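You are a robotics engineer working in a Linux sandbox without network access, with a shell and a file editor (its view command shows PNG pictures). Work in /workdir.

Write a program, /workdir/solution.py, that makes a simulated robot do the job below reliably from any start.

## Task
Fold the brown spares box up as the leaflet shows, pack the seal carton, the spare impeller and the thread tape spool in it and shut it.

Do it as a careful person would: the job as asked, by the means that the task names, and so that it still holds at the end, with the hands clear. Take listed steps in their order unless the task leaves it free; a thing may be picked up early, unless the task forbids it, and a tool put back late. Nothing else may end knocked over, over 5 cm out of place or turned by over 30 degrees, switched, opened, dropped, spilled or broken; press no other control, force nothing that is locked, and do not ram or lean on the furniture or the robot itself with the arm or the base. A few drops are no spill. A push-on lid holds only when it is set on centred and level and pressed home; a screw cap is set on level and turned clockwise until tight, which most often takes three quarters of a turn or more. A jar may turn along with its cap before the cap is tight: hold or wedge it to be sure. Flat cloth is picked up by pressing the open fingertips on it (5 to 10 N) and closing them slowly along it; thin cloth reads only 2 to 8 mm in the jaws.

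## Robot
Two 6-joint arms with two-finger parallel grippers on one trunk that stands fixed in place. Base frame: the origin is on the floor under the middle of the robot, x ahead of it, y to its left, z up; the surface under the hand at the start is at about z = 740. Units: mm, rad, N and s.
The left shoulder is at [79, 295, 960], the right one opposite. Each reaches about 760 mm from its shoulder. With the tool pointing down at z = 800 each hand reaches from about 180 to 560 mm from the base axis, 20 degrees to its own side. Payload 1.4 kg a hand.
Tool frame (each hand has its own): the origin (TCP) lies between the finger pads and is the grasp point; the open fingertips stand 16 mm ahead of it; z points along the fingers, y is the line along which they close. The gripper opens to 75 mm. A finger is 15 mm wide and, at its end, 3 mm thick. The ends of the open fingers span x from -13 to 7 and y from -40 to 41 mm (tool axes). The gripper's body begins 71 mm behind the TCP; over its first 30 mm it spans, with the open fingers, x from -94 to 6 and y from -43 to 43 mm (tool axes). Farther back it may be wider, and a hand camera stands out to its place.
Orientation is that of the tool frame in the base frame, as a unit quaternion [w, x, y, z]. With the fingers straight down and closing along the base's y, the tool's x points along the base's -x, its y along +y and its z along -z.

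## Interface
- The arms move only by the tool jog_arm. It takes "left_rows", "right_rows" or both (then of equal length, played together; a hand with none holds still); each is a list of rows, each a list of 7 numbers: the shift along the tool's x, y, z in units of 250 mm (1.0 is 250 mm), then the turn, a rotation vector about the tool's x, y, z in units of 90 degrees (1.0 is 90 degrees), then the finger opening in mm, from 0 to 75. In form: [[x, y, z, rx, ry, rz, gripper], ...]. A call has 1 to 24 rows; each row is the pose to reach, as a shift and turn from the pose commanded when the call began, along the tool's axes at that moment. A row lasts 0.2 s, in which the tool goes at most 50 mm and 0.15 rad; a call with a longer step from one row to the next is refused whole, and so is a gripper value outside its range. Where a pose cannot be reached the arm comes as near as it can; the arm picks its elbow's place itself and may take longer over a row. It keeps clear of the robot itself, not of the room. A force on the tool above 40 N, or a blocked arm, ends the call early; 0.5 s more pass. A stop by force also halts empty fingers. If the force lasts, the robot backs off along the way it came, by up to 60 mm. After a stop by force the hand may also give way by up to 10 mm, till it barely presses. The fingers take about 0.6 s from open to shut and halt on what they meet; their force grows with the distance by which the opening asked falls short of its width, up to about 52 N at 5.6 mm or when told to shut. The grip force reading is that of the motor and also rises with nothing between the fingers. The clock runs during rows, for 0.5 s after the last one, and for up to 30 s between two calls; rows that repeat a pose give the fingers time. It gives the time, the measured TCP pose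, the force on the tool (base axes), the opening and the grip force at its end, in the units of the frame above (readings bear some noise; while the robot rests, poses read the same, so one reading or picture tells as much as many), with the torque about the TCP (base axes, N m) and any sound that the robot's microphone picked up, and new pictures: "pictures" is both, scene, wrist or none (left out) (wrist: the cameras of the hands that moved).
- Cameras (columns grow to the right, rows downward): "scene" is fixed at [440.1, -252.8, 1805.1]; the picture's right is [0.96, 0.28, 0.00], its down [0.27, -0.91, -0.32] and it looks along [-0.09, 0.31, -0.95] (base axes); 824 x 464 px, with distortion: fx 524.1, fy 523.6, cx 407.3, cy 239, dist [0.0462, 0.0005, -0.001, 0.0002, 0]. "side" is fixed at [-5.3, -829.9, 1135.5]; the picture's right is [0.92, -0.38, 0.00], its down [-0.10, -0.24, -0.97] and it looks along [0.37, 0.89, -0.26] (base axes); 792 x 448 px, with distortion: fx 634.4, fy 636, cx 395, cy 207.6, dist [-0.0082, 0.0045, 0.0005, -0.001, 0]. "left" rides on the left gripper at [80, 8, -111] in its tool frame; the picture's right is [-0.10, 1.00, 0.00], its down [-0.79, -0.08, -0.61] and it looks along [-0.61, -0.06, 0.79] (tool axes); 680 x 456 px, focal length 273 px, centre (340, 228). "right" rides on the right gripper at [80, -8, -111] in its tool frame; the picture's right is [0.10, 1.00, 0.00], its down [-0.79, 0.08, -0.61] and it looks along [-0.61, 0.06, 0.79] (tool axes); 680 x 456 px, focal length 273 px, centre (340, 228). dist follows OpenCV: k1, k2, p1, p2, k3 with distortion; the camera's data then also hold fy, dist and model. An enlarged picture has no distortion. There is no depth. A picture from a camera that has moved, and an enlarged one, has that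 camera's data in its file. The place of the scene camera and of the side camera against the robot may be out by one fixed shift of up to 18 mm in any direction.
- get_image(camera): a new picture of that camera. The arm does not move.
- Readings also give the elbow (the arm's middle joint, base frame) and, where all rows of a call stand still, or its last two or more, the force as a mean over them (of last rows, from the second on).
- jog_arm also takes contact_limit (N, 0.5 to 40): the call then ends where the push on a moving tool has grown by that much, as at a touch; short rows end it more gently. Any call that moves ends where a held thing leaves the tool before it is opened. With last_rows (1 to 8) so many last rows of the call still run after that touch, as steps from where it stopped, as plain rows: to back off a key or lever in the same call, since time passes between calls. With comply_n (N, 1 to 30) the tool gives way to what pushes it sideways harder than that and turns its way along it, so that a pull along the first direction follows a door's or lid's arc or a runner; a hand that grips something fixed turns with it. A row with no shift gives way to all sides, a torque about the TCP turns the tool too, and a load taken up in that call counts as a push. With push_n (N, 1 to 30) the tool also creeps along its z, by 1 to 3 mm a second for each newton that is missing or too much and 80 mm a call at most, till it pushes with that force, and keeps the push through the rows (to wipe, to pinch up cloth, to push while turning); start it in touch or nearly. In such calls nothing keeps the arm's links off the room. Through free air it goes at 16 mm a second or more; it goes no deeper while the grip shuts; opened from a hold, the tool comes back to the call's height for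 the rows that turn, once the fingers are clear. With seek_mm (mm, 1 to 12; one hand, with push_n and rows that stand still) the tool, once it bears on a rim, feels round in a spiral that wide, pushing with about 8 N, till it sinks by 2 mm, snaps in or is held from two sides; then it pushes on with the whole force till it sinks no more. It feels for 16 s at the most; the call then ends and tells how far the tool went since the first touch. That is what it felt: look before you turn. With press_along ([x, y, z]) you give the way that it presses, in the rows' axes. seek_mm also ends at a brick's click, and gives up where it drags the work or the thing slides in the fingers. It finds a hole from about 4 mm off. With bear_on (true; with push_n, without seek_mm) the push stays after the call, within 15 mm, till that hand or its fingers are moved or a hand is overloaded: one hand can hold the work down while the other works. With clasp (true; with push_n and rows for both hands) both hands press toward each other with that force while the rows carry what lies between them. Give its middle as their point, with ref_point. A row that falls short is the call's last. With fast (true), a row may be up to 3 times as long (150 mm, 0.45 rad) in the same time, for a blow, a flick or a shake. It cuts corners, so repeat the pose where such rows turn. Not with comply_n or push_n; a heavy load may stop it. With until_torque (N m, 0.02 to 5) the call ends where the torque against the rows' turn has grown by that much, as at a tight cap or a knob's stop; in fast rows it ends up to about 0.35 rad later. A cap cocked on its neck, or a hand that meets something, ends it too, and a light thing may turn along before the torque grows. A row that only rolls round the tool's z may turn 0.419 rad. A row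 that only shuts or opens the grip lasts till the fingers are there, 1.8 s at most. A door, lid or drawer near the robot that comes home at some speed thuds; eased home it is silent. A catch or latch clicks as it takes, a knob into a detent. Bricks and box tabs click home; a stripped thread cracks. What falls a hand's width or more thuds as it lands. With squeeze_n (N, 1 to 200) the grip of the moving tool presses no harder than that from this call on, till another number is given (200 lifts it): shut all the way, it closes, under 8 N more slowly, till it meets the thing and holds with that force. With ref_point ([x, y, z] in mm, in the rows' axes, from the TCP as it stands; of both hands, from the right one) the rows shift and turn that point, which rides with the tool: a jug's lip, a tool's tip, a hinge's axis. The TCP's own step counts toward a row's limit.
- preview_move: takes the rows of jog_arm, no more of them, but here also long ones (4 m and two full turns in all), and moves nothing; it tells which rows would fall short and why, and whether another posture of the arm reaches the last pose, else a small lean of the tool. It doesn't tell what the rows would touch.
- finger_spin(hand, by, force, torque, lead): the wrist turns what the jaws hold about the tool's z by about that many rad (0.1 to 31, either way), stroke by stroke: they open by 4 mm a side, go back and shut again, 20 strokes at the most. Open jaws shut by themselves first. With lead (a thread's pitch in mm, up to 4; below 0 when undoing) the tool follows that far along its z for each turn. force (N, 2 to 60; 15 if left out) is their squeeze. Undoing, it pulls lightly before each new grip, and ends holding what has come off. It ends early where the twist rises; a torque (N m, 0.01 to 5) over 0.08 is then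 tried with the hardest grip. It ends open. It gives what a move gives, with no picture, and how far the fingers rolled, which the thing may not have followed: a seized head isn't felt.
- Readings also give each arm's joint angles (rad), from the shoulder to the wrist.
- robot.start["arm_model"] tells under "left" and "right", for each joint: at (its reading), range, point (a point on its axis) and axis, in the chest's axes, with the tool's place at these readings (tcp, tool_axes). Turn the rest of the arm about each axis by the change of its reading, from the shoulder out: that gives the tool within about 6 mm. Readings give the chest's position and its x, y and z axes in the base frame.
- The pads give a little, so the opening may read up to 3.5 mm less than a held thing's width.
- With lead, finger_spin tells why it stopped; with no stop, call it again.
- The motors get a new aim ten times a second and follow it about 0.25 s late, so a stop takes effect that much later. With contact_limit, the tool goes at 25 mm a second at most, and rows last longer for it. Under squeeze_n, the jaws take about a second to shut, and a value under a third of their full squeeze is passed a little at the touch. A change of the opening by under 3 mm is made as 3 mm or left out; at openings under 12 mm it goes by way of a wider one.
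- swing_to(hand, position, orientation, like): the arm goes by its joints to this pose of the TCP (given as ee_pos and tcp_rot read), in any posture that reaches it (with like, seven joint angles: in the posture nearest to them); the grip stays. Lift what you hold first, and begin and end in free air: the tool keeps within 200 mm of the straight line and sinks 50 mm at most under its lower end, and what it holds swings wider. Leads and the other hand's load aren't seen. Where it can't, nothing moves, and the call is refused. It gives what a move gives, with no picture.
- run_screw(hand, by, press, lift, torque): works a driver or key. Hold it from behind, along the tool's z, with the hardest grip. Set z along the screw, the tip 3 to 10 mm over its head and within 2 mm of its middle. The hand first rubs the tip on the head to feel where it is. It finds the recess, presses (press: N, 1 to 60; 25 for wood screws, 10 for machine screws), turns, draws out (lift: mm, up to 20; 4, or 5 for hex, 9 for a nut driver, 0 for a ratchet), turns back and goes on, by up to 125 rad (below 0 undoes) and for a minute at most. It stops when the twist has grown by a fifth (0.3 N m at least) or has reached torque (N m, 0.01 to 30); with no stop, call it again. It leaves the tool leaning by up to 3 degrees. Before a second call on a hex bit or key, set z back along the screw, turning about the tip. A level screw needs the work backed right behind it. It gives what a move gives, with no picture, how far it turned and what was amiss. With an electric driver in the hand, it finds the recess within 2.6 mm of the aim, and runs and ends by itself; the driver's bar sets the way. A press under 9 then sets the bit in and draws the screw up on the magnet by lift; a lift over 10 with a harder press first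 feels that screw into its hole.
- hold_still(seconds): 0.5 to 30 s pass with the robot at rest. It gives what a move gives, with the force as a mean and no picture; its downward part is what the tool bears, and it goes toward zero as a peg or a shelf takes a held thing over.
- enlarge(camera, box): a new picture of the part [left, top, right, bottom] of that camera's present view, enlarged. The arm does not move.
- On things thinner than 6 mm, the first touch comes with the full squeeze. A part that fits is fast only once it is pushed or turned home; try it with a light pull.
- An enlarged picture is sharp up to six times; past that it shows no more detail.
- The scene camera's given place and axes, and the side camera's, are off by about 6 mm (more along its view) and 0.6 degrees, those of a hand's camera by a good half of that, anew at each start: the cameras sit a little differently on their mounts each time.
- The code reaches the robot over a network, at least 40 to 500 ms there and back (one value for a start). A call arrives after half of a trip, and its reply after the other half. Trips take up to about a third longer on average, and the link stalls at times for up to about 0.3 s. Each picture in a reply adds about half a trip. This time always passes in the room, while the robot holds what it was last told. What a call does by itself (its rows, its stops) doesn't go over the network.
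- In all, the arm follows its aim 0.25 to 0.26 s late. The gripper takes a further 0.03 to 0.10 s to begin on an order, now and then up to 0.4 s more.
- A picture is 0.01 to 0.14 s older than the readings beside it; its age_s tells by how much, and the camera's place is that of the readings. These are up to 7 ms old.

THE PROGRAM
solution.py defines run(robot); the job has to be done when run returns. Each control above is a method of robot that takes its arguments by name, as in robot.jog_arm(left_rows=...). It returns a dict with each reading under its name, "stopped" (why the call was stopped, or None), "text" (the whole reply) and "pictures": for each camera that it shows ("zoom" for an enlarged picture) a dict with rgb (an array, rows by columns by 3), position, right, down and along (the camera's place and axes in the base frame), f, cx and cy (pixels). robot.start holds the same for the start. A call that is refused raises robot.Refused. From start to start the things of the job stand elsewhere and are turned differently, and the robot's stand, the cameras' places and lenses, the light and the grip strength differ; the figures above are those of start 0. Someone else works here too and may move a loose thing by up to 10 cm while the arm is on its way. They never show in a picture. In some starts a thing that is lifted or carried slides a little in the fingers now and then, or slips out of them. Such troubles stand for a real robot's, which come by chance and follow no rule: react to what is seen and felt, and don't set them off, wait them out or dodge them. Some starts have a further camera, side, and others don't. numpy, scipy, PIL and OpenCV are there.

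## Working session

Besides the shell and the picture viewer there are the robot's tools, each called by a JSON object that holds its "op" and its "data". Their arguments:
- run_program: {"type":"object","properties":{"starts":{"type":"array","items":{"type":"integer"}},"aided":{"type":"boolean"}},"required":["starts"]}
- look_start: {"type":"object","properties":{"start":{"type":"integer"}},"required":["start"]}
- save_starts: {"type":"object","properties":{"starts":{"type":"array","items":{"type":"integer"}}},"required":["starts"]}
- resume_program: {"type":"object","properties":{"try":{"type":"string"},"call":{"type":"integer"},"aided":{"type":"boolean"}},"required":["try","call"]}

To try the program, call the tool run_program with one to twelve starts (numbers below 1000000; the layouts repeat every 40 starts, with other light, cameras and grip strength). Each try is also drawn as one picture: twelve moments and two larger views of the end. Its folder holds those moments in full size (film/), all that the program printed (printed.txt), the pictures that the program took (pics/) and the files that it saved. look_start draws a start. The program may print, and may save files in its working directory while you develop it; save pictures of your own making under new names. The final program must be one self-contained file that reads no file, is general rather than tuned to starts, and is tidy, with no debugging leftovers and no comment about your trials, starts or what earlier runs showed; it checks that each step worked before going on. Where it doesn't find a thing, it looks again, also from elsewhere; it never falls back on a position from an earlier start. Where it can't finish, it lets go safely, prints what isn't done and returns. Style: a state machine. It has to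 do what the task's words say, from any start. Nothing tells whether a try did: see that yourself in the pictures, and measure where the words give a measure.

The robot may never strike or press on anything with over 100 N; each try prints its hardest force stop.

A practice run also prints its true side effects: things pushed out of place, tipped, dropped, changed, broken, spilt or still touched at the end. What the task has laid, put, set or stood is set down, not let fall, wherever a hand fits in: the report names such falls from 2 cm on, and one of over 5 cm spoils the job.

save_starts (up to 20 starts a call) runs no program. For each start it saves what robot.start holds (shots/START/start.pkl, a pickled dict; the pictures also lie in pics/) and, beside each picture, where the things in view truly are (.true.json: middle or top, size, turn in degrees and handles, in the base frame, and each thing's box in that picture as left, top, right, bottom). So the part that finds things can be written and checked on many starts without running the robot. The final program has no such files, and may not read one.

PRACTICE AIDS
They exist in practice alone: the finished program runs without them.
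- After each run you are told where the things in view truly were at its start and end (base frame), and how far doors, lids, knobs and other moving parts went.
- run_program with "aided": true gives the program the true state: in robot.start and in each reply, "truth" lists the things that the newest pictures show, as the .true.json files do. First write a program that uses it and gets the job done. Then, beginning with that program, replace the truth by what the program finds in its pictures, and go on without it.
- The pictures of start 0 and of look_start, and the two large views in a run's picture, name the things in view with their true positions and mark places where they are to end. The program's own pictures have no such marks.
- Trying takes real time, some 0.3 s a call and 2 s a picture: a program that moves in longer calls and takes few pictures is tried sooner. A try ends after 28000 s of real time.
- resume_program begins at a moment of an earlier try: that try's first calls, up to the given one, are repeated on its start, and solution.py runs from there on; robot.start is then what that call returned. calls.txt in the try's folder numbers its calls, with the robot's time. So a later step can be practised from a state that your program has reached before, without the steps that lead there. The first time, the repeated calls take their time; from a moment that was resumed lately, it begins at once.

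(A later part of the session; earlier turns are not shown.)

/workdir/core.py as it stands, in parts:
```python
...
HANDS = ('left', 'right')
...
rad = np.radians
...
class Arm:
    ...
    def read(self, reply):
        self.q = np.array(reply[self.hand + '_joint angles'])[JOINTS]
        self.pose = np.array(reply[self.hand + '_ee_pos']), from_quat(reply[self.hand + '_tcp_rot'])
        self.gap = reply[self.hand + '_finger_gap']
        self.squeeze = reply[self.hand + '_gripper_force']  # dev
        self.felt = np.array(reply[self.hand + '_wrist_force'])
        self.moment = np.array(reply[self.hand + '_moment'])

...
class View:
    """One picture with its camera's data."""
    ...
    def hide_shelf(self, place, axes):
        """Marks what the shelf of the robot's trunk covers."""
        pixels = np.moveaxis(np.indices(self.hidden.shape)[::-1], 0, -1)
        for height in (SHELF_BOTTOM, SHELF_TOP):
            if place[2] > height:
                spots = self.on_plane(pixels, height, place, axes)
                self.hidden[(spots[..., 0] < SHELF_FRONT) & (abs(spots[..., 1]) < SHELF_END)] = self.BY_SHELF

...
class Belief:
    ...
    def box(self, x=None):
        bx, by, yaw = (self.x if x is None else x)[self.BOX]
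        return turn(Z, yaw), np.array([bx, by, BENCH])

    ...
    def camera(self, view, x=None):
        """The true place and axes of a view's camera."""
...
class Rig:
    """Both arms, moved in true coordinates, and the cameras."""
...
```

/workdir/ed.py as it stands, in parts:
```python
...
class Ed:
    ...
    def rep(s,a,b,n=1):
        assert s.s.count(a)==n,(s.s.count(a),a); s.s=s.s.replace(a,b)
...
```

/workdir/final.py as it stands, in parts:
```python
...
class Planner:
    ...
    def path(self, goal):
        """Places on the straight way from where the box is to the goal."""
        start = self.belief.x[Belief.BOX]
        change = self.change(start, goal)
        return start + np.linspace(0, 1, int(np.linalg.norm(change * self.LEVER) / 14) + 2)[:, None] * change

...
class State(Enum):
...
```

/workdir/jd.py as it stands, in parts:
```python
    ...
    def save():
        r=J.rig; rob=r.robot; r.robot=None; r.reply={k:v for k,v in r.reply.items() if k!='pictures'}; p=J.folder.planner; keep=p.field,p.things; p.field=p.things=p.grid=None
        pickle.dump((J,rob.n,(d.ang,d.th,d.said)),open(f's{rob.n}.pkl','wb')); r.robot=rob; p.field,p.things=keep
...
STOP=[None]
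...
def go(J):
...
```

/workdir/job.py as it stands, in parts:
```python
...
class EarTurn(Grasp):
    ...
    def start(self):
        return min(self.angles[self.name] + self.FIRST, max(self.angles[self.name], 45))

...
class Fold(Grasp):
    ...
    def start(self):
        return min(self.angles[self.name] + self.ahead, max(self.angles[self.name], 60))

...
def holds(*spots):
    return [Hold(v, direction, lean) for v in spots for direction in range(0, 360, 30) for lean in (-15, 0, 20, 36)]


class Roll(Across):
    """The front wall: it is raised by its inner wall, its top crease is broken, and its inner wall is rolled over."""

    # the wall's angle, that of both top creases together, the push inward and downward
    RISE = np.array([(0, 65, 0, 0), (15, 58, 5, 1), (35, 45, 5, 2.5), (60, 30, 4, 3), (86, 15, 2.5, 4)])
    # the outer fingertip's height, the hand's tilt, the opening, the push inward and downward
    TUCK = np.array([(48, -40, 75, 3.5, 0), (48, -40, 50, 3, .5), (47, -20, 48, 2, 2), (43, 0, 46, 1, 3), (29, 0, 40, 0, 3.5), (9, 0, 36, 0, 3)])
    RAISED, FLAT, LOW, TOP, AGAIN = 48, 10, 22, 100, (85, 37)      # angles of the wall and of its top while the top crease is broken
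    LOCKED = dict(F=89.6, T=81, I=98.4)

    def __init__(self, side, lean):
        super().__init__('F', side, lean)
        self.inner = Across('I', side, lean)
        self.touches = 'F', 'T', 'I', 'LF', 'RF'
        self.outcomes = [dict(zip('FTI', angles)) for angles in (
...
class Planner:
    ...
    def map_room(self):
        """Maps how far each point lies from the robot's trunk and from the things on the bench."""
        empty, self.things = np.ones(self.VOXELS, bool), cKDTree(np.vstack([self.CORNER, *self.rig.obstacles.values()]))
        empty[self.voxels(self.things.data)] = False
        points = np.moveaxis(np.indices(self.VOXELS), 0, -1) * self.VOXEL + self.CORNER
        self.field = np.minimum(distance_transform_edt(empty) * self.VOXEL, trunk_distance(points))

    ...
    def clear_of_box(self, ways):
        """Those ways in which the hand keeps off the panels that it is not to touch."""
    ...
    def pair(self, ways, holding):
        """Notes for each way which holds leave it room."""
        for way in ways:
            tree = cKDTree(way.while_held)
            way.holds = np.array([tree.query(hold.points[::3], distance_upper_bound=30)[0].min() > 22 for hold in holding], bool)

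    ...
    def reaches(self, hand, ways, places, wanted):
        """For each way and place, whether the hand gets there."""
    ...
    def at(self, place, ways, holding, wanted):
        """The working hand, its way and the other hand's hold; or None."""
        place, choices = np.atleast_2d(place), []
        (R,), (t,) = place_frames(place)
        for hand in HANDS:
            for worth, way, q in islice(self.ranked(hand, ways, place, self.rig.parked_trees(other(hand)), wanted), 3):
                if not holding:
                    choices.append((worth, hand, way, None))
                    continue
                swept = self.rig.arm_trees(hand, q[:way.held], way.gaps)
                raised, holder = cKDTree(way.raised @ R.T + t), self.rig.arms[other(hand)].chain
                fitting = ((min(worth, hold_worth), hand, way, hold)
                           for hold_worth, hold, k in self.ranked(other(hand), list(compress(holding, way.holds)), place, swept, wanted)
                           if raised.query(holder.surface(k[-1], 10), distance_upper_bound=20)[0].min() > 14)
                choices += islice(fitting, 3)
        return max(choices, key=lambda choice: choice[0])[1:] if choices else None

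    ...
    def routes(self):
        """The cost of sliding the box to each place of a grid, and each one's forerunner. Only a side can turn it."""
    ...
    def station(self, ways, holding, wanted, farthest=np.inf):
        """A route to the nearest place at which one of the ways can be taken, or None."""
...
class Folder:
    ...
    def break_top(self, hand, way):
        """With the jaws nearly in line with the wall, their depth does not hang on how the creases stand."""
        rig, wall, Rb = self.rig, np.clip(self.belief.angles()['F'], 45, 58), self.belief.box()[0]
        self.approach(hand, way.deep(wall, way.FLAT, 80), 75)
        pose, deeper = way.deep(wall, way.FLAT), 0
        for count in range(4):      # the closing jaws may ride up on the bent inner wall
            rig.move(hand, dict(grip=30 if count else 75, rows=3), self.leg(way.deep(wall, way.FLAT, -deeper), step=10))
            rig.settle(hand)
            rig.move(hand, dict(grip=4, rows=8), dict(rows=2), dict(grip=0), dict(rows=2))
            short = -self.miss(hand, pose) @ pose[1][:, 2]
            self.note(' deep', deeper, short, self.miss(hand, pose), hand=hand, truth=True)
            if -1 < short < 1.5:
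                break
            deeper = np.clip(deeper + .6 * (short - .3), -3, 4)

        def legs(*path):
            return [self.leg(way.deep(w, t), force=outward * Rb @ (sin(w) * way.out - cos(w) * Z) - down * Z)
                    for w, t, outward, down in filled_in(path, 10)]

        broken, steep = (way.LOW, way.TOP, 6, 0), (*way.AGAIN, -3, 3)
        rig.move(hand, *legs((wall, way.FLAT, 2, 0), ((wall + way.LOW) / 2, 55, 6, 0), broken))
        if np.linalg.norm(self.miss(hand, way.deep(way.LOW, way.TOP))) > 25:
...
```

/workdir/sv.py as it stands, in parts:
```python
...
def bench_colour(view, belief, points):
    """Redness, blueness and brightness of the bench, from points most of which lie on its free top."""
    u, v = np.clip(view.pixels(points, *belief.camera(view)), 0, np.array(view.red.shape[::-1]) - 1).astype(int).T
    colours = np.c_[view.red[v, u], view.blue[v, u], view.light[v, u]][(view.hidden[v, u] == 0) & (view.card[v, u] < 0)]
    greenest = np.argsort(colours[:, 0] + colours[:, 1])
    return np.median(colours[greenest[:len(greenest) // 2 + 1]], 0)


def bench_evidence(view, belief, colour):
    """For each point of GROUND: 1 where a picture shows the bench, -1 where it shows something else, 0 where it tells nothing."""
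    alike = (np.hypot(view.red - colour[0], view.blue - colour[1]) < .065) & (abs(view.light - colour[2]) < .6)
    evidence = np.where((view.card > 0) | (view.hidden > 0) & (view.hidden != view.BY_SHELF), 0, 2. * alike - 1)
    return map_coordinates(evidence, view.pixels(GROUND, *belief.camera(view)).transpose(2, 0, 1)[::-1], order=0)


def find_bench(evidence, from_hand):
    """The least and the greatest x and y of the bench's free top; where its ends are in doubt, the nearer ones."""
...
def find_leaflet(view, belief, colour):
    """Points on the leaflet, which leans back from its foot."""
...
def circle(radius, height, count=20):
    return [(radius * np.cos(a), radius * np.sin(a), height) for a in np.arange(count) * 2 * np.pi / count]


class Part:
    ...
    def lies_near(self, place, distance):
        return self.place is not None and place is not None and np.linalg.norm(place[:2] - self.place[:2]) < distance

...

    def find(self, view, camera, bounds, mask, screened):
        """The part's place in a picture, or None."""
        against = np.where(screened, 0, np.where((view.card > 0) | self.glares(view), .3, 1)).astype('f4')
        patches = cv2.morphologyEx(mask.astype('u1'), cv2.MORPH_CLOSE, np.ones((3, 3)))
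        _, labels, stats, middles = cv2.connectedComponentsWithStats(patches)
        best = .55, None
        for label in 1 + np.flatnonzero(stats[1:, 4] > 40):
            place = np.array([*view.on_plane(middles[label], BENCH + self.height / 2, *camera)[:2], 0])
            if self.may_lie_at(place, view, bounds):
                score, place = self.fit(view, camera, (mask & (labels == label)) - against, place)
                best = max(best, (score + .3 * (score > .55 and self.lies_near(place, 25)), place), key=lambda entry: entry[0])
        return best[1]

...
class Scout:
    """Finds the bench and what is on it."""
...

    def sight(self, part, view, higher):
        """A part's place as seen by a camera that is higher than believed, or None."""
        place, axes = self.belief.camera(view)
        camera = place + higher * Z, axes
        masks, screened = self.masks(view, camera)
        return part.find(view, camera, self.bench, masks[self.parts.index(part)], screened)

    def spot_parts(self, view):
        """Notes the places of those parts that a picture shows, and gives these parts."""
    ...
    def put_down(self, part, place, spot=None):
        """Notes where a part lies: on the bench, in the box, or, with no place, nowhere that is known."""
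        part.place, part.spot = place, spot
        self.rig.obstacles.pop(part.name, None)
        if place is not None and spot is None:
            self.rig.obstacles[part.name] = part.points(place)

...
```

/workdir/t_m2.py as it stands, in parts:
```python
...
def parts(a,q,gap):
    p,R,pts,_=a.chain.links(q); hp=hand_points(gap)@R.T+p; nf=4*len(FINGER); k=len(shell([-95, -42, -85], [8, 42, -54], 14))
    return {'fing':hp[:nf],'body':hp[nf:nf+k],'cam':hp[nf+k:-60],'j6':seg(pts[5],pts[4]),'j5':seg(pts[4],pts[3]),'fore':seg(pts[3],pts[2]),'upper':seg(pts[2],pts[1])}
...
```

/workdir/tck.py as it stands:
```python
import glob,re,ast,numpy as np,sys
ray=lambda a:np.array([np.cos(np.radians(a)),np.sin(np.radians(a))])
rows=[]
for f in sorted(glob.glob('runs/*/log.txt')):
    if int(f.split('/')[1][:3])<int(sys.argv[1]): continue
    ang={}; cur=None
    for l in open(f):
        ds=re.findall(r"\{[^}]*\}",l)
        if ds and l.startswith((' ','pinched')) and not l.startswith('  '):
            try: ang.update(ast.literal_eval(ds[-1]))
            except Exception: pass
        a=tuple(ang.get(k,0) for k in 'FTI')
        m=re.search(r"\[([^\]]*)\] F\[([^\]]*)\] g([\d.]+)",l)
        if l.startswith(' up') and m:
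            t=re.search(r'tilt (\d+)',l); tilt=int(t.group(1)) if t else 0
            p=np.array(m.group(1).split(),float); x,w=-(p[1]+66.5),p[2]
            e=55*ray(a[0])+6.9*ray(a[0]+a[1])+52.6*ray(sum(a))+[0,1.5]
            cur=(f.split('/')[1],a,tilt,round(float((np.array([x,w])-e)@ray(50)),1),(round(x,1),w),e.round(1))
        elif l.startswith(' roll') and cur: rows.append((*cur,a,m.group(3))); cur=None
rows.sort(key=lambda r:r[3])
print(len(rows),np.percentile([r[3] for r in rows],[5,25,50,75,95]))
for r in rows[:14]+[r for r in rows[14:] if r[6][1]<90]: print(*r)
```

```bash
cd /workdir && cat ed.py | head -30; sed -n 720,856p job.py; cat dry.py
```

```text
import re
class Ed:
    def __init__(s,fn): s.fn=fn; s.s=open(fn).read()
    def rep(s,a,b,n=1):
        assert s.s.count(a)==n,(s.s.count(a),a); s.s=s.s.replace(a,b)
    def fun(s,name,new,indent='    ',k=None):
        ms=list(re.finditer(rf'^{indent}def {name}\(.*?(?=^{indent}def |^\S|\Z)',s.s,re.S|re.M))
        assert len(ms)==1 or k is not None,(name,len(ms)); m=ms[k or 0]
        old=m.group(0); s.s=s.s[:m.start()]+(new.strip('\n')+old[len(old.rstrip('\n')):] if new else '')+s.s[m.end():]
    def save(s): compile(s.s,s.fn,'exec'); open(s.fn,'w').write(s.s)
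        return needed

    def confirm(self, hand, part):
        """Looks from the hand whether the part still lies where it was."""
        before = part.place
        if part not in self.scout.spot_parts(self.rig.glance(hand)):
            part.missed.append(before)
            self.scout.put_down(part, None)
            raise Trouble(f'the {part.name} is not where it was')
        if np.linalg.norm((part.place - before) * [1, 1, 50]) > 25:
            raise Trouble(f'the {part.name} has been moved')

    def straddle(self, hand, part, take):
        """Sets the open fingertips on the bench, on both sides of a part's middle."""
        rig, (tip, R) = self.rig, take.pose(part.place)
        rig.move(hand, dict(tip=tip + 35 * Z, R=R), dict(tip=tip + 5 * Z, step=8))
        rig.settle(hand, 2)
        rig.touch_down(hand)
        for _ in range(2):
            here = rig.tip(hand)[0]
            place = self.scout.sight(part, rig.glance(hand), tip[2] - here[2])
            off = np.zeros(3) if place is None else (tip - here + place - part.place) * [1, 1, 0]
            self.note('  straddle', here - tip, place is not None, off @ R)
            if abs(off @ np.cross(R[:, 1], Z)) < 4 or np.linalg.norm(off) > 25:
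                break
            rig.shift(hand, 10 * Z, off)
            rig.touch_down(hand)

    def pick(self, hand, part, take):
        rig, arm = self.rig, self.rig.arms[hand]
        rig.park(other(hand))
        self.failed.append((hand, *take.pose(part.place)))      # until it has worked
        rig.travel(hand, *take.pose(part.place, self.ABOVE), 75)
        self.confirm(hand, part)
        self.straddle(hand, part, take)
        rig.move(hand, dict(grip=0, rows=7), squeeze_n=rig.PART_SQUEEZE)
        place, (tip, R) = part.place, take.pose(part.place)
        self.note(' picked', part.name, place[:2], take.direction, take.lean, hand=hand, truth=True)
        self.scout.put_down(part, None)
        if not -9 < arm.gap - np.ptp(part.corners @ heading(take.direction + 90)) < 4:
            raise Trouble(f'the {part.name} is not between the fingers')
        arm.load = (part.points(place) - tip) @ R + TIP * Z
        rig.move(hand, dict(tip=tip + 34 * Z, step=10))
        self.still_holds(hand, part)
        self.failed.pop()

    def still_holds(self, hand, part):
        if self.rig.arms[hand].gap < 25:
            raise Trouble(f'the {part.name} has slipped out of the fingers')

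    def release(self, hand, gap, up):
        arm = self.rig.arms[hand]
        arm.grip, arm.load = arm.gap, None
        self.rig.move(hand, dict(grip=gap), dict(rows=3), squeeze_n=200)
        self.rig.move(hand, dict(tip=self.rig.tip(hand)[0] + up * Z, step=10))

    def set_down(self, hand, part, take, place):
        """False, with the part still in the hand, if there is no bench to be felt."""
        self.failed.append((hand, *take.pose(place)))
        self.rig.travel(hand, *take.pose(place, 34), 0)
        self.still_holds(hand, part)
        self.rig.move(hand, dict(tip=take.pose(place, 6)[0], step=8))
        if not self.rig.touch_down(hand):
            self.rig.move(hand, dict(tip=take.pose(place, 34)[0], step=8))
            return False
        self.release(hand, 75, self.ABOVE)
        self.scout.put_down(part, place)
        self.confirm(hand, part)
        self.failed.pop()
        return True

    def move_aside(self, part):
        """Lays a part far to the right, where it is out of the way and handy to pack; False if no hand can take it."""
        for each in self.scout.parts:
            self.scout.locate(each)
        (x0, y0), (x1, y1) = self.scout.bench
        spots = np.mgrid[y0 + 100:y1 - 100:25, max(x0 + 70, 290):x1 - 55:25].reshape(2, -1).T[:, ::-1]
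        for hand in HANDS[::-1]:
            trees, foot = self.trees(hand, part), self.rig.arms[hand].chain.foot
            takes = self.takes(hand, part, self.LEANS, trees, False)
            for spot in spots[trees[0].query(np.insert(spots, 2, BENCH, axis=1))[0] > 75] if takes else ():
                for take, swerve in product(takes[:4], (0, 45, -45, 90, -90)):
                    place = np.array([*spot, np.arctan2(*(foot[:2] - spot)[::-1]) + rad(swerve - take.direction)])
                    if all(self.worth(hand, [t.pose(place), t.pose(place, self.ABOVE)], 75, trees) > 42
                           for t in (take, Take(take.direction * part.is_round, 15))):
                        self.carry(hand, part, take, place)
                        return True
        return False

    def carry(self, hand, part, take, place):
        self.note('aside', hand, part.name, place[:2])
        self.goes[part] += 1
        origin = part.place
        self.pick(hand, part, take)
        if self.set_down(hand, part, take, place):
            part.aside = place
        else:
            self.scout.bench[0, 1] = max(self.scout.bench[0, 1], place[1] + 20)
            self.set_down(hand, part, take, origin)

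    def pull(self, part):
        """Hooks the shut fingertips into a part that lies too far off and draws it nearer."""
        rig, hand = self.rig, self.scout.nearer_hand(part.points(part.place).mean(0))
        trees, home = self.trees(hand, part), unit([*rig.arms[hand].chain.foot[:2] - part.place[:2], 0])

        def tips(R):
            tip = np.array([*part.place[:2], BENCH + part.height - 4]) - (part.catch(-home) + 14) * home + 2 * R[:, 0] * [1, 1, 0]
            return tip + 40 * Z + 25 * home, tip, tip + 90 * home, tip + 100 * home + 50 * Z

        turns = [upright(home, lean) @ turn(Z, rad(roll)) for lean in (36, 42, 48, 54, 60) for roll in (-90, 90, -65, 65)]
        worth = [min(self.worth(hand, [(tip, R) for tip in tips(R)], 0, trees), 45) for R in turns]
        if not max(worth):
            raise Trouble(f'the {part.name} is out of reach')
        R = turns[np.argmax(worth)]
        rig.park(other(hand))
        rig.travel(hand, tips(R)[0], R, 75)
        self.confirm(hand, part)
        _, hooked, nearer, off = tips(R)
        rig.move(hand, dict(tip=hooked + 16 * Z, grip=0, rows=5))
        rig.settle(hand, 2)
        rig.move(hand, dict(tip=hooked + 6 * Z, step=3))
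        rig.touch_down(hand)
        self.note(' hooked', part.name, rig.tip(hand)[0] - hooked, rig.arms[hand].chain.tip(rig.aim(hand))[0] - hooked, hand=hand, truth=True)
        rig.shift(hand, nearer - hooked)
        self.note(' drawn', part.name, rig.tip(hand)[0] - nearer, hand=hand, truth=True)
        rig.move(hand, dict(tip=nearer + 20 * Z, step=4), dict(tip=off, step=10), dict(grip=75, rows=3))
        self.note(' pulled', part.name, np.argmax(worth), hand=hand, truth=True)
        self.scout.put_down(part, None)
        self.scout.spot_parts(rig.glance(hand))

    def clear_away(self):
        """Moves aside that part which lies most in the way; False if there is none left."""
        loose = [part for part in self.scout.parts if part.place is not None and part.spot is None]
        loose = [part for part in loose if not part.lies_near(part.aside, 40) and self.goes[part] < 4]
        return any(map(self.move_aside, sorted(loose, key=lambda part: np.linalg.norm(part.place[:2] - (400, 50)))))


"""python dry.py layout [v]: whole job with a fake robot (no vision, no physics)"""
import sys,pickle,json,runpy,os,io,contextlib,glob,time
from jd import *
class Fake:
    class Refused(Exception): pass
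    def __init__(s,n):
        s.start=pickle.load(open(f'/workdir/shots/{n}/start.pkl','rb')); s.start['stopped']=None; s.T={}
        for fn in glob.glob(f'/workdir/shots/{n}/pics/*.true.json'): s.T.update({t['name']:t for t in json.load(open(fn))['things']})
        s.k={h:Chain(s.start,h) for h in HANDS}; s.q={h:s.k[h].q0.copy() for h in s.k}; s.cmd={h:s.k[h].links(s.q[h])[:2] for h in s.k}; s.g={h:75 for h in s.k}; s.n=0; s.least=8; s.sq=200
    def rep(s):
        r=dict(s.start); s.n+=1; r['text']='heard: click, click'
        for h in s.k:
            p,R=s.k[h].links(s.q[h])[:2]; r[h+'_ee_pos']=p; r[h+'_tcp_rot']=np.roll(Rotation.from_matrix(R).as_quat(),1); r[h+'_joint angles']=np.insert(s.q[h],2,0); r[h+'_finger_gap']=s.g[h]
        return r
    def jog_arm(s,**k):
        for h in s.k:
            p0,R0=s.cmd[h]; prev=np.zeros(7)
            for r in k.get(h+'_rows',[]):
                r=np.array(r)
                assert np.linalg.norm(r[:3]-prev[:3])*250<50 and np.linalg.norm(log_rot(exp_rot(r[3:6]*np.pi/2)@exp_rot(prev[3:6]*np.pi/2).T))<.15, ('step',h,r-prev)
                prev=r; s.cmd[h]=p,R=(p0+R0@r[:3]*250,R0@exp_rot(r[3:6]*np.pi/2)); q=s.k[h].solve(p+16*R[:,2],R,-.03)
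                if q is None: raise Trouble(f'FAKE reach {h} {p}')
                s.q[h]=q; s.sq=k.get('squeeze_n',getattr(s,'sq',200)) if 1 else 0; s.g[h]=max(r[6],s.least)+12*(s.__dict__['sq']<9.5)
        return s.rep()
    def __getattr__(s,n): return lambda **k: s.rep()
def patch(F,n):
    Rig.glance=Rig.overview=lambda *a:None; Belief.explain=lambda *a:1; Folder.has_card=lambda *a:True; Rig.settle=Scout.sight=lambda *a:None; Rig.touch_down=lambda *a:True; Folder.lower=lambda s,h,w:s.rig.move(h,s.leg(w.pose(60)),s.leg(w.pose(5)))
    def survey(s):
        r=s.rig; b=F.T['brown spares box']; r.belief.x[Belief.BOX]=[*b['centre'][:2],rad(b['yaw'])]
        v=r.view(F.start['pictures']['scene'],'scene')
        g=r.view(F.start['pictures']['right'],'right'); r.glance=lambda h:g
        for h in HANDS: r.park(h)
        s.map_bench(v); del r.glance; e,L=pickle.load(open('/workdir/state/env.pkl','rb'))[n]; s.bench[:,0]=e,e+620
        for p in s.parts: t=F.T[p.name]; s.put_down(p,np.array([*t['centre'][:2],rad(t['yaw']-90)]))
        for h in HANDS: list(islice(s.box_views(h),1)) or print('no viewpoint',h); r.park(h)
    Scout.survey=survey
    def spot(s,view):
        for p in s.parts:
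            if p.spot is not None: p.place=np.zeros(3)
            if p.place is None and hasattr(p,'pulled'): s.put_down(p,p.pulled); del p.pulled
        return s.parts
    Scout.spot_parts=spot
    pick,rel,pull=getattr(Carrier,'_o',None) or (Carrier.pick,Carrier.release,Carrier.pull); Carrier._o=pick,rel,pull
    def p2(s,h,part,take): F.least=np.ptp(part.corners@heading(take.direction+90)); pick(s,h,part,take)
    def r2(s,*a): F.least=8; rel(s,*a)
    def u2(s,part): part.pulled=part.place+80*unit([*(60,-300)-part.place[:2],0]); pull(s,part)
    Carrier.pick,Carrier.release,Carrier.pull=p2,r2,u2
def one(n,verbose=False):
    F=Fake(n); patch(F,n); f=io.StringIO(); t=time.time(); log=[]
    J,d=start(F,aided=False); J.GOES=8
    def note(*a,**k):
        if a[0]=='plan': log.append(a[2][0].split()[-1][:4]+"."+a[1][0]+str(a[2][2] if len(a[2])>2 else ""))
        if a[0]=='slide': log.append(f'>{"S" if a[2][0]=="hold" else ""}({a[3][0]:.0f},{a[3][1]:.0f},{a[4]%360:.0f})')
        if a[0] in('aside',' pulled'): log.append(a[0].strip().upper())
        print(*a)
    Folder.note=Carrier.note=staticmethod(note); STOP[0]=lambda J:J.state is State.RECOVER
    with contextlib.redirect_stdout(sys.stdout if verbose else f): go(J)
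    return f"{n} {' '.join(log)} {[l for l in f.getvalue().splitlines() if l.startswith(('While','Not','no '))]} {F.n}c {time.time()-t:.0f}s"
if __name__=='__main__':
    if 'v' in sys.argv: print(one(int(sys.argv[1]),True))
    else:
        from multiprocessing import Pool
        with Pool(2,maxtasksperchild=1) as p:
            for l in p.imap(one,map(int,sys.argv[1:])): print(l,flush=True)
```

```bash
cd /workdir && cat > e35.py <<'E'
from ed import Ed
e=Ed('sv.py')
e.rep('''    def find(self, view, camera, bounds, mask, screened):
        """The part's place in a picture, or None."""''','''    def find(self, view, camera, bounds, mask, screened, others):
        """The part's place in a picture, or None; it is not to be found where one of the other parts lies."""''')
e.rep('''                best = max(best, (score + .3 * (score > .55 and self.lies_near(place, 25)), place), key=lambda entry: entry[0])
''','''                if not any(each.lies_near(place, 25) for each in others):
                    best = max(best, (score + .3 * (score > .55 and self.lies_near(place, 25)), place), key=lambda entry: entry[0])
''')
e.rep('''    def sight(self, part, view, higher):''','''    def surer_than(self, part):
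        """The parts whose colours are harder to mistake; a lamp's glare on one of them may look like this part."""
        return self.parts[:self.parts.index(part)]

    def sight(self, part, view, higher):''')
e.rep("masks[self.parts.index(part)], screened)","masks[self.parts.index(part)], screened, self.surer_than(part))")
e.rep('''                    continue
            place = part.find(view, camera, self.bench, mask, screened)
''','''                    continue
            elif any(each.lies_near(part.place, 25) for each in self.surer_than(part)):
                self.put_down(part, None)
            place = part.find(view, camera, self.bench, mask, screened, self.surer_than(part))
''')
e.save()
e=Ed('job.py')
e.rep("[(48, -40, 75, 3.5, 0), (48, -40, 50, 3, .5),","[(48, -45, 75, 3.5, 0), (48, -45, 50, 3, .5),")
e.rep("for count in range(4):      # the closing jaws may ride up","for count in range(6):      # the closing jaws may ride up")
e.rep('''            if -1 < short < 1.5:
                break
            deeper = np.clip(deeper + .6 * (short - .3), -3, 4)''','''            if -1.8 < short < .9:       # a shallower hold would leave the bend to the inner wall's crease
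                break
            deeper = np.clip(deeper + .5 * (short + .3), -3, 4)''')
e.save()
E
python e35.py && cat > t344b.py <<'E'
from sv import *
import pickle,json,sys,glob
np.set_printoptions(precision=0,suppress=True,linewidth=200)
class F: pass
f=F(); f.start=pickle.load(open('shots/344/start.pkl','rb')); r=Rig(f); B=r.belief
B.x[B.BOX]=374,235,rad(-156); S=Scout(r)
for n in('008','021','023','034'):
    P=dict(f.start['pictures']['scene']); P['rgb']=cv2.imread(f'runs/124_start344/pics/{n}_scene.png')[...,::-1].copy()
    v=View(P,'scene'); cam=B.camera(v); v.hide_shelf(*cam)
    if n=='008':
        ring=B.box()[1]+np.vstack([circle(radius,0,120) for radius in (190,240,290)]); col=bench_colour(v,B,ring); r.obstacles['leaflet']=find_leaflet(v,B,col)
        ev=bench_evidence(v,B,col); S.bench=find_bench(ev,0*ev)
    seen=S.spot_parts(v); print(n,[(p.name,p in seen,p.place) for p in S.parts])
E
python t344b.py; ls t_*.py; cat > feas.py <<'E'
import sys,pickle,glob,re
from jd import *
def one(f):
    J,n,extra=pickle.load(open(f,'rb')); P=J.folder.planner; P.chosen,P.failed,P.barred=[],[],[]; P.map_room(); out=[]
    for tilt in(-40,-45):
        Roll.TUCK[:2,1]=tilt
        ways=P.clear_of_box([Roll(s,l) for s in(1,-1) for l in(0,10)]); H=P.clear_of_box(holds(100,150)); P.pair(ways,H)
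        cost,_=P.routes(); g=P.grid[np.isfinite(cost)]
        n=[int(np.any([P.reaches(h,ways,g,m) for h in HANDS],(0,1)).sum()) for m in(.22,.14)]
        r=P.station(ways,H,.22) or P.station(ways,H,.14)
        out.append((tilt,len(ways),n,r and (np.array(r[-1])*[1,1,57.3]).round().tolist()))
    return f,out
if __name__=='__main__':
    fs=[]
    for d in sorted(glob.glob('runs/117_*')+glob.glob('runs/114_*'))[::2]:
        m=re.search(r'== FRONT_WALL call (\d+)',open(d+'/log.txt').read())
        if m: fs.append(f'{d}/s{m.group(1)}.pkl')
    from multiprocessing import Pool
    with Pool(2) as p:
        for l in p.imap(one,fs): print(*l,flush=True)
E
timeout 200 python feas.py
```

```text
008 [('spare impeller', True, array([ 261., -130.,    0.])), ('seal carton', True, array([265.,  18.,  -1.])), ('thread tape spool', True, array([490., -99.,   0.]))]
021 [('spare impeller', True, array([ 261., -130.,    0.])), ('seal carton', True, array([265.,  18.,  -1.])), ('thread tape spool', True, array([490., -99.,   0.]))]
023 [('spare impeller', True, array([ 261., -130.,    0.])), ('seal carton', True, array([265.,  18.,  -1.])), ('thread tape spool', True, array([490., -99.,   0.]))]
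034 [('spare impeller', True, array([ 261., -130.,    0.])), ('seal carton', True, array([265.,  18.,  -1.])), ('thread tape spool', True, array([490., -99.,   0.]))]
t_b.py
t_b2.py
t_cal.py
t_cart.py
t_clr.py
t_ekf.py
t_fold.py
t_fold2.py
t_fold3.py
t_fold4.py
t_fold5.py
t_fold6.py
t_g.py
t_hold.py
t_look.py
t_low.py
t_m.py
t_m2.py
t_meet.py
t_meet2.py
t_meet3.py
t_meet4.py
t_parts.py
t_pick.py
t_r.py
t_s.py
t_slip.py
t_x.py
runs/114_start270/s409.pkl [(-40, 4, [313, 403], [440.0, 320.0, 181.0]), (-45, 4, [313, 403], [440.0, 320.0, 181.0])]
runs/114_start274/s370.pkl [(-40, 4, [657, 782], [400.0, 40.0, 33.0]), (-45, 4, [657, 782], [400.0, 40.0, 33.0])]
runs/114_start276/s374.pkl [(-40, 4, [392, 505], [480.0, 260.0, 180.0]), (-45, 4, [392, 505], [480.0, 260.0, 180.0])]
runs/114_start278/s433.pkl [(-40, 4, [908, 1182], [420.0, 40.0, 175.0]), (-45, 4, [908, 1182], [420.0, 40.0, 175.0])]
runs/114_start285/s347.pkl [(-40, 4, [764, 879], [380.0, -20.0, -1.0]), (-45, 4, [764, 879], [380.0, -20.0, -1.0])]
runs/114_start292/s359.pkl [(-40, 4, [577, 724], [440.0, 280.0, 206.0]), (-45, 4, [577, 724], [440.0, 280.0, 206.0])]
runs/117_start300/s340.pkl [(-40, 4, [613, 723], [400.0, 200.0, 156.0]), (-45, 4, [613, 723], [400.0, 200.0, 156.0])]
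runs/117_start310/s308.pkl [(-40, 4, [313, 402], [460.0, 300.0, 191.0]), (-45, 4, [313, 402], [460.0, 300.0, 191.0])]
runs/117_start321/s391.pkl [(-40, 4, [674, 822], [340.0, 40.0, 5.0]), (-45, 4, [674, 822], [340.0, 40.0, 5.0])]
runs/117_start323/s339.pkl [(-40, 4, [481, 595], [380.0, 260.0, 162.0]), (-45, 4, [481, 595], [380.0, 260.0, 162.0])]
runs/117_start325/s355.pkl [(-40, 4, [761, 906], [360.0, 60.0, -168.0]), (-45, 4, [761, 906], [360.0, 60.0, -168.0])]
runs/117_start327/s327.pkl [(-40, 4, [371, 420], [400.0, 180.0, 157.0]), (-45, 4, [371, 420], [400.0, 180.0, 157.0])]
```

```bash
cd /workdir; cat > solution.py <<'E'
import sys; sys.path.insert(0,'/workdir')
from jd import *
def run(robot):
    J,d=start(robot); J.GOES=14
    STOP[0]=lambda J: J.state is State.BACK_WALL
    go(J)
E
```

```text
(no output)
```

{"op": "run_program", "data": {"starts": [344,277,290,269,206,203,279,223,270,323,328,350], "aided": true}}

```text
start 344: the program ran to its end; ended at 937 s after 452 calls; force stops 0; side effects: none; picture: runs/130_start344/film.png
truly, at the start (base frame, mm): brown spares box middle [374.0, 235.0, 741.0], turned -156.0 degrees; seal carton middle [261.0, 5.0, 752.0], turned 48.0 degrees; brown spares box inside top [374.0, 233.0, 743.0], turned -156.0 degrees; spare impeller middle [258.0, -147.0, 751.0], turned -9.0 degrees; thread tape spool middle [493.0, -109.0, 749.0], turned 67.0 degrees; brown spares box right side middle [269.0, 189.0, 741.0], turned to -0.0 degrees (shut 90.0, open 0.0); brown spares box back wall middle [411.0, 148.0, 741.0], turned to -0.0 degrees (shut 90.0, open 0.0); brown spares box right back ear middle [306.0, 104.0, 741.0], turned to 0.0 degrees (shut 90.0, open 0.0); brown spares box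 right lid wing middle [354.0, 23.0, 741.0], turned to 0.0 degrees (shut 90.0, open 0.0); brown spares box front wall middle [336.0, 321.0, 741.0], turned to -0.0 degrees (shut 90.0, open 0.0); brown spares box right front ear middle [232.0, 274.0, 741.0], turned to -0.0 degrees (shut 90.0, open 0.0); brown spares box wall top middle [324.0, 349.0, 741.0], turned to -0.0 degrees (shut 90.0, open 0.0); brown spares box left side middle [478.0, 280.0, 741.0], turned to -0.0 degrees (shut 90.0, open 0.0); brown spares box lid middle [447.0, 67.0, 741.0], turned to -0.0 degrees (shut 90.0, open 0.0); brown spares box left back ear middle [515.0, 196.0, 741.0], turned to 0.0 degrees (shut 90.0, open 0.0); brown spares box inner wall middle [311.0, 377.0, 741.0], turned to -0.0 degrees (shut 90.0, open 0.0)
truly, at the end (base frame, mm): brown spares box middle [387.0, 365.0, 742.0], turned -169.0 degrees; seal carton middle [261.0, 5.0, 752.0], turned 48.0 degrees; brown spares box inside top [387.0, 364.0, 743.0], turned -169.0 degrees; spare impeller middle [258.0, -147.0, 751.0], turned -9.0 degrees; thread tape spool middle [493.0, -109.0, 749.0], turned 67.0 degrees; brown spares box wall top middle [375.0, 428.0, 797.0], turned to 80.2 degrees (shut 90.0, open 0.0); brown spares box lid middle [422.0, 185.0, 741.0], turned to 0.8 degrees (shut 90.0, open 0.0); brown spares box inner wall middle [376.0, 424.0, 771.0], turned to 98.9 degrees (shut 90.0, open 0.0); brown spares box front wall middle [374.0, 431.0, 769.0], turned to 89.6 degrees (shut 90.0, open 0.0); brown spares box back wall middle [405.0, 273.0, 742.0], turned to -1.1 degrees (shut 90.0, open 0.0); brown spares box right front ear middle [319.0, 417.0, 769.0], turned to 89.6 degrees (shut 90.0, open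 0.0); brown spares box right lid wing middle [322.0, 163.0, 742.0], turned to 0.5 degrees (shut 90.0, open 0.0); brown spares box lid flap middle [438.0, 103.0, 742.0], turned to 0.1 degrees (shut 90.0, open 0.0); brown spares box right back ear middle [343.0, 291.0, 770.0], turned to 87.8 degrees (shut 90.0, open 0.0); brown spares box left lid wing middle [523.0, 202.0, 742.0], turned to 0.3 degrees (shut 90.0, open 0.0); brown spares box left back ear middle [455.0, 313.0, 770.0], turned to 87.5 degrees (shut 90.0, open 0.0)
truly, parts that move: brown spares box right side turns from 90 (shut) to 0 (open) degrees: -0 at the start, -0 to 146.9 on the way, 89.7 at the end; brown spares box back wall turns from 90 (shut) to 0 (open) degrees: -0 at the start, -2.2 to 3.1 on the way, -1.1 at the end; brown spares box right back ear turns from 90 (shut) to 0 (open) degrees: 0 at the start, -25 to 148.3 on the way, 87.8 at the end; brown spares box right lid wing turns from 90 (shut) to 0 (open) degrees: 0 at the start, 0 to 0.7 on the way, 0.5 at the end; brown spares box front wall turns from 90 (shut) to 0 (open) degrees: -0 at the start, -3 to 90.5 on the way, 89.6 at the end; brown spares box right front ear turns from 90 (shut) to 0 (open) degrees: -0 at the start, -24.7 to 148.1 on the way, 89.6 at the end; brown spares box wall top turns from 90 (shut) to 0 (open) degrees: -0 at the start, -1.5 to 97.7 on the way, 80.2 at the end; brown spares box left side turns from 90 (shut) to 0 (open) degrees: -0 at the start, -0 to 149.3 on the way, 90 at the end

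start 277: the program ran to its end; ended at 1133 s after 449 calls; force stops 0; side effects: none; picture: runs/130_start277/film.png
truly, at the start (base frame, mm): brown spares box middle [450.0, 50.0, 741.0], turned 27.0 degrees; seal carton middle [604.0, -244.0, 752.0], turned 80.0 degrees; brown spares box inside top [449.0, 51.0, 743.0], turned 27.0 degrees; spare impeller middle [487.0, -196.0, 751.0], turned -57.0 degrees; thread tape spool middle [328.0, -241.0, 749.0], turned -134.0 degrees; brown spares box left back ear middle [306.0, 80.0, 741.0], turned to 0.0 degrees (shut 90.0, open 0.0); brown spares box left side middle [348.0, -2.0, 741.0], turned to -0.0 degrees (shut 90.0, open 0.0); brown spares box left lid wing middle [274.0, 168.0, 741.0], turned to 0.0 degrees (shut 90.0, open 0.0); brown spares box left front ear middle [391.0, -85.0, 741.0], turned to -0.0 degrees (shut 90.0, open 0.0); brown spares box back wall middle [407.0, 134.0, 741.0], turned to -0.0 degrees (shut 90.0, open 0.0); brown spares box lid middle [366.0, 213.0, 741.0], turned to -0.0 degrees (shut 90.0, open 0.0); brown spares box inner wall middle [521.0, -88.0, 741.0], turned to -0.0 degrees (shut 90.0, open 0.0); brown spares box wall top middle [507.0, -61.0, 741.0], turned to -0.0 degrees (shut 90.0, open 0.0); brown spares box front wall middle [493.0, -34.0, 741.0], turned to -0.0 degrees (shut 90.0, open 0.0); brown spares box lid flap middle [327.0, 288.0, 741.0], turned to -0.0 degrees (shut 90.0, open 0.0); brown spares box right back ear middle [509.0, 184.0, 741.0], turned to 0.0 degrees (shut 90.0, open 0.0)
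truly, at the end (base frame, mm): brown spares box middle [397.0, 125.0, 742.0], turned 157.0 degrees; seal carton middle [604.0, -244.0, 752.0], turned 80.0 degrees; brown spares box inside top [397.0, 123.0, 743.0], turned 157.0 degrees; spare impeller middle [487.0, -196.0, 751.0], turned -57.0 degrees; thread tape spool middle [328.0, -241.0, 749.0], turned -134.0 degrees; brown spares box wall top middle [423.0, 183.0, 797.0], turned to 80.6 degrees (shut 90.0, open 0.0); brown spares box lid middle [324.0, -43.0, 741.0], turned to 0.7 degrees (shut 90.0, open 0.0); brown spares box inner wall middle [421.0, 180.0, 771.0], turned to 98.5 degrees (shut 90.0, open 0.0); brown spares box front wall middle [424.0, 186.0, 769.0], turned to 89.6 degrees (shut 90.0, open 0.0); brown spares box back wall middle [360.0, 38.0, 742.0], turned to -1.0 degrees (shut 90.0, open 0.0); brown spares box right front ear middle [370.0, 206.0, 769.0], turned to 89.6 degrees (shut 90.0, open 0.0); brown spares box right lid wing middle [229.0, -5.0, 742.0], turned to 0.3 degrees (shut 90.0, open 0.0); brown spares box lid flap middle [291.0, -121.0, 742.0], turned to 0.1 degrees (shut 90.0, open 0.0); brown spares box right back ear middle [319.0, 89.0, 770.0], turned to 87.6 degrees (shut 90.0, open 0.0); brown spares box left lid wing middle [417.0, -87.0, 742.0], turned to 0.2 degrees (shut 90.0, open 0.0); brown spares box left back ear middle [424.0, 43.0, 770.0], turned to 87.8 degrees (shut 90.0, open 0.0)
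truly, parts that move: brown spares box left back ear turns from 90 (shut) to 0 (open) degrees: 0 at the start, -21.8 to 148.1 on the way, 87.8 at the end; brown spares box left side turns from 90 (shut) to 0 (open) degrees: -0 at the start, -0 to 145.7 on the way, 90.2 at the end; brown spares box left lid wing turns from 90 (shut) to 0 (open) degrees: 0 at the start, 0 to 0.2 on the way, 0.2 at the end; brown spares box left front ear turns from 90 (shut) to 0 (open) degrees: -0 at the start, -21.6 to 147.7 on the way, 89.6 at the end; brown spares box back wall turns from 90 (shut) to 0 (open) degrees: -0 at the start, -1.2 to 2.6 on the way, -1 at the end; brown spares box lid turns from 90 (shut) to 0 (open) degrees: -0 at the start, -0.1 to 2.3 on the way, 0.7 at the end; brown spares box inner wall turns from 90 (shut) to 0 (open) degrees: -0 at the start, -0.3 to 109.5 on the way, 98.5 at the end; brown spares box wall top turns from 90 (shut) to 0 (open) degrees: -0 at the start, -2.9 to 97.4 on the way, 80.6 at the end

start 290: the program ran to its end; ended at 952 s after 392 calls; force stops 0; side effects: none; picture: runs/130_start290/film.png
truly, at the start (base frame, mm): brown spares box middle [392.0, -16.0, 741.0], turned 45.0 degrees; seal carton middle [253.0, -260.0, 752.0], turned 23.0 degrees; brown spares box inside top [391.0, -15.0, 743.0], turned 45.0 degrees; spare impeller middle [469.0, -253.0, 751.0], turned -74.0 degrees; thread tape spool middle [620.0, -203.0, 749.0], turned -129.0 degrees; brown spares box back wall middle [326.0, 50.0, 741.0], turned to -0.0 degrees (shut 90.0, open 0.0); brown spares box left back ear middle [246.0, -31.0, 741.0], turned to 0.0 degrees (shut 90.0, open 0.0); brown spares box lid middle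 [263.0, 113.0, 741.0], turned to -0.0 degrees (shut 90.0, open 0.0); brown spares box left lid wing middle [188.0, 43.0, 741.0], turned to 0.0 degrees (shut 90.0, open 0.0); brown spares box left side middle [311.0, -97.0, 741.0], turned to -0.0 degrees (shut 90.0, open 0.0); brown spares box lid flap middle [203.0, 173.0, 741.0], turned to 0.0 degrees (shut 90.0, open 0.0); brown spares box right back ear middle [407.0, 130.0, 741.0], turned to 0.0 degrees (shut 90.0, open 0.0); brown spares box right lid wing middle [333.0, 188.0, 741.0], turned to 0.0 degrees (shut 90.0, open 0.0); brown spares box right side middle [473.0, 64.0, 741.0], turned to -0.0 degrees (shut 90.0, open 0.0); brown spares box left front ear middle [377.0, -162.0, 741.0], turned to -0.0 degrees (shut 90.0, open 0.0); brown spares box front wall middle [459.0, -83.0, 741.0], turned to -0.0 degrees (shut 90.0, open 0.0)
truly, at the end (base frame, mm): brown spares box middle [348.0, -20.0, 742.0], turned -2.0 degrees; seal carton middle [253.0, -260.0, 752.0], turned 23.0 degrees; brown spares box inside top [348.0, -18.0, 743.0], turned -2.0 degrees; spare impeller middle [469.0, -253.0, 751.0], turned -74.0 degrees; thread tape spool middle [620.0, -203.0, 749.0], turned -129.0 degrees; brown spares box wall top middle [346.0, -84.0, 797.0], turned to 80.3 degrees (shut 90.0, open 0.0); brown spares box lid middle [355.0, 163.0, 742.0], turned to 0.2 degrees (shut 90.0, open 0.0); brown spares box inner wall middle [346.0, -80.0, 771.0], turned to 98.9 degrees (shut 90.0, open 0.0); brown spares box front wall middle [346.0, -87.0, 769.0], turned to 89.6 degrees (shut 90.0, open 0.0); brown spares box back wall middle [352.0, 74.0, 742.0], turned to -0.2 degrees (shut 90.0, open 0.0); brown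 spares box right back ear middle [408.0, 42.0, 769.0], turned to 87.4 degrees (shut 90.0, open 0.0); brown spares box left back ear middle [293.0, 47.0, 770.0], turned to 87.4 degrees (shut 90.0, open 0.0); brown spares box right lid wing middle [458.0, 162.0, 742.0], turned to 0.6 degrees (shut 90.0, open 0.0); brown spares box left lid wing middle [253.0, 170.0, 742.0], turned to 0.3 degrees (shut 90.0, open 0.0); brown spares box left side middle [261.0, -17.0, 769.0], turned to 88.7 degrees (shut 90.0, open 0.0); brown spares box lid flap middle [359.0, 247.0, 742.0], turned to 0.1 degrees (shut 90.0, open 0.0)
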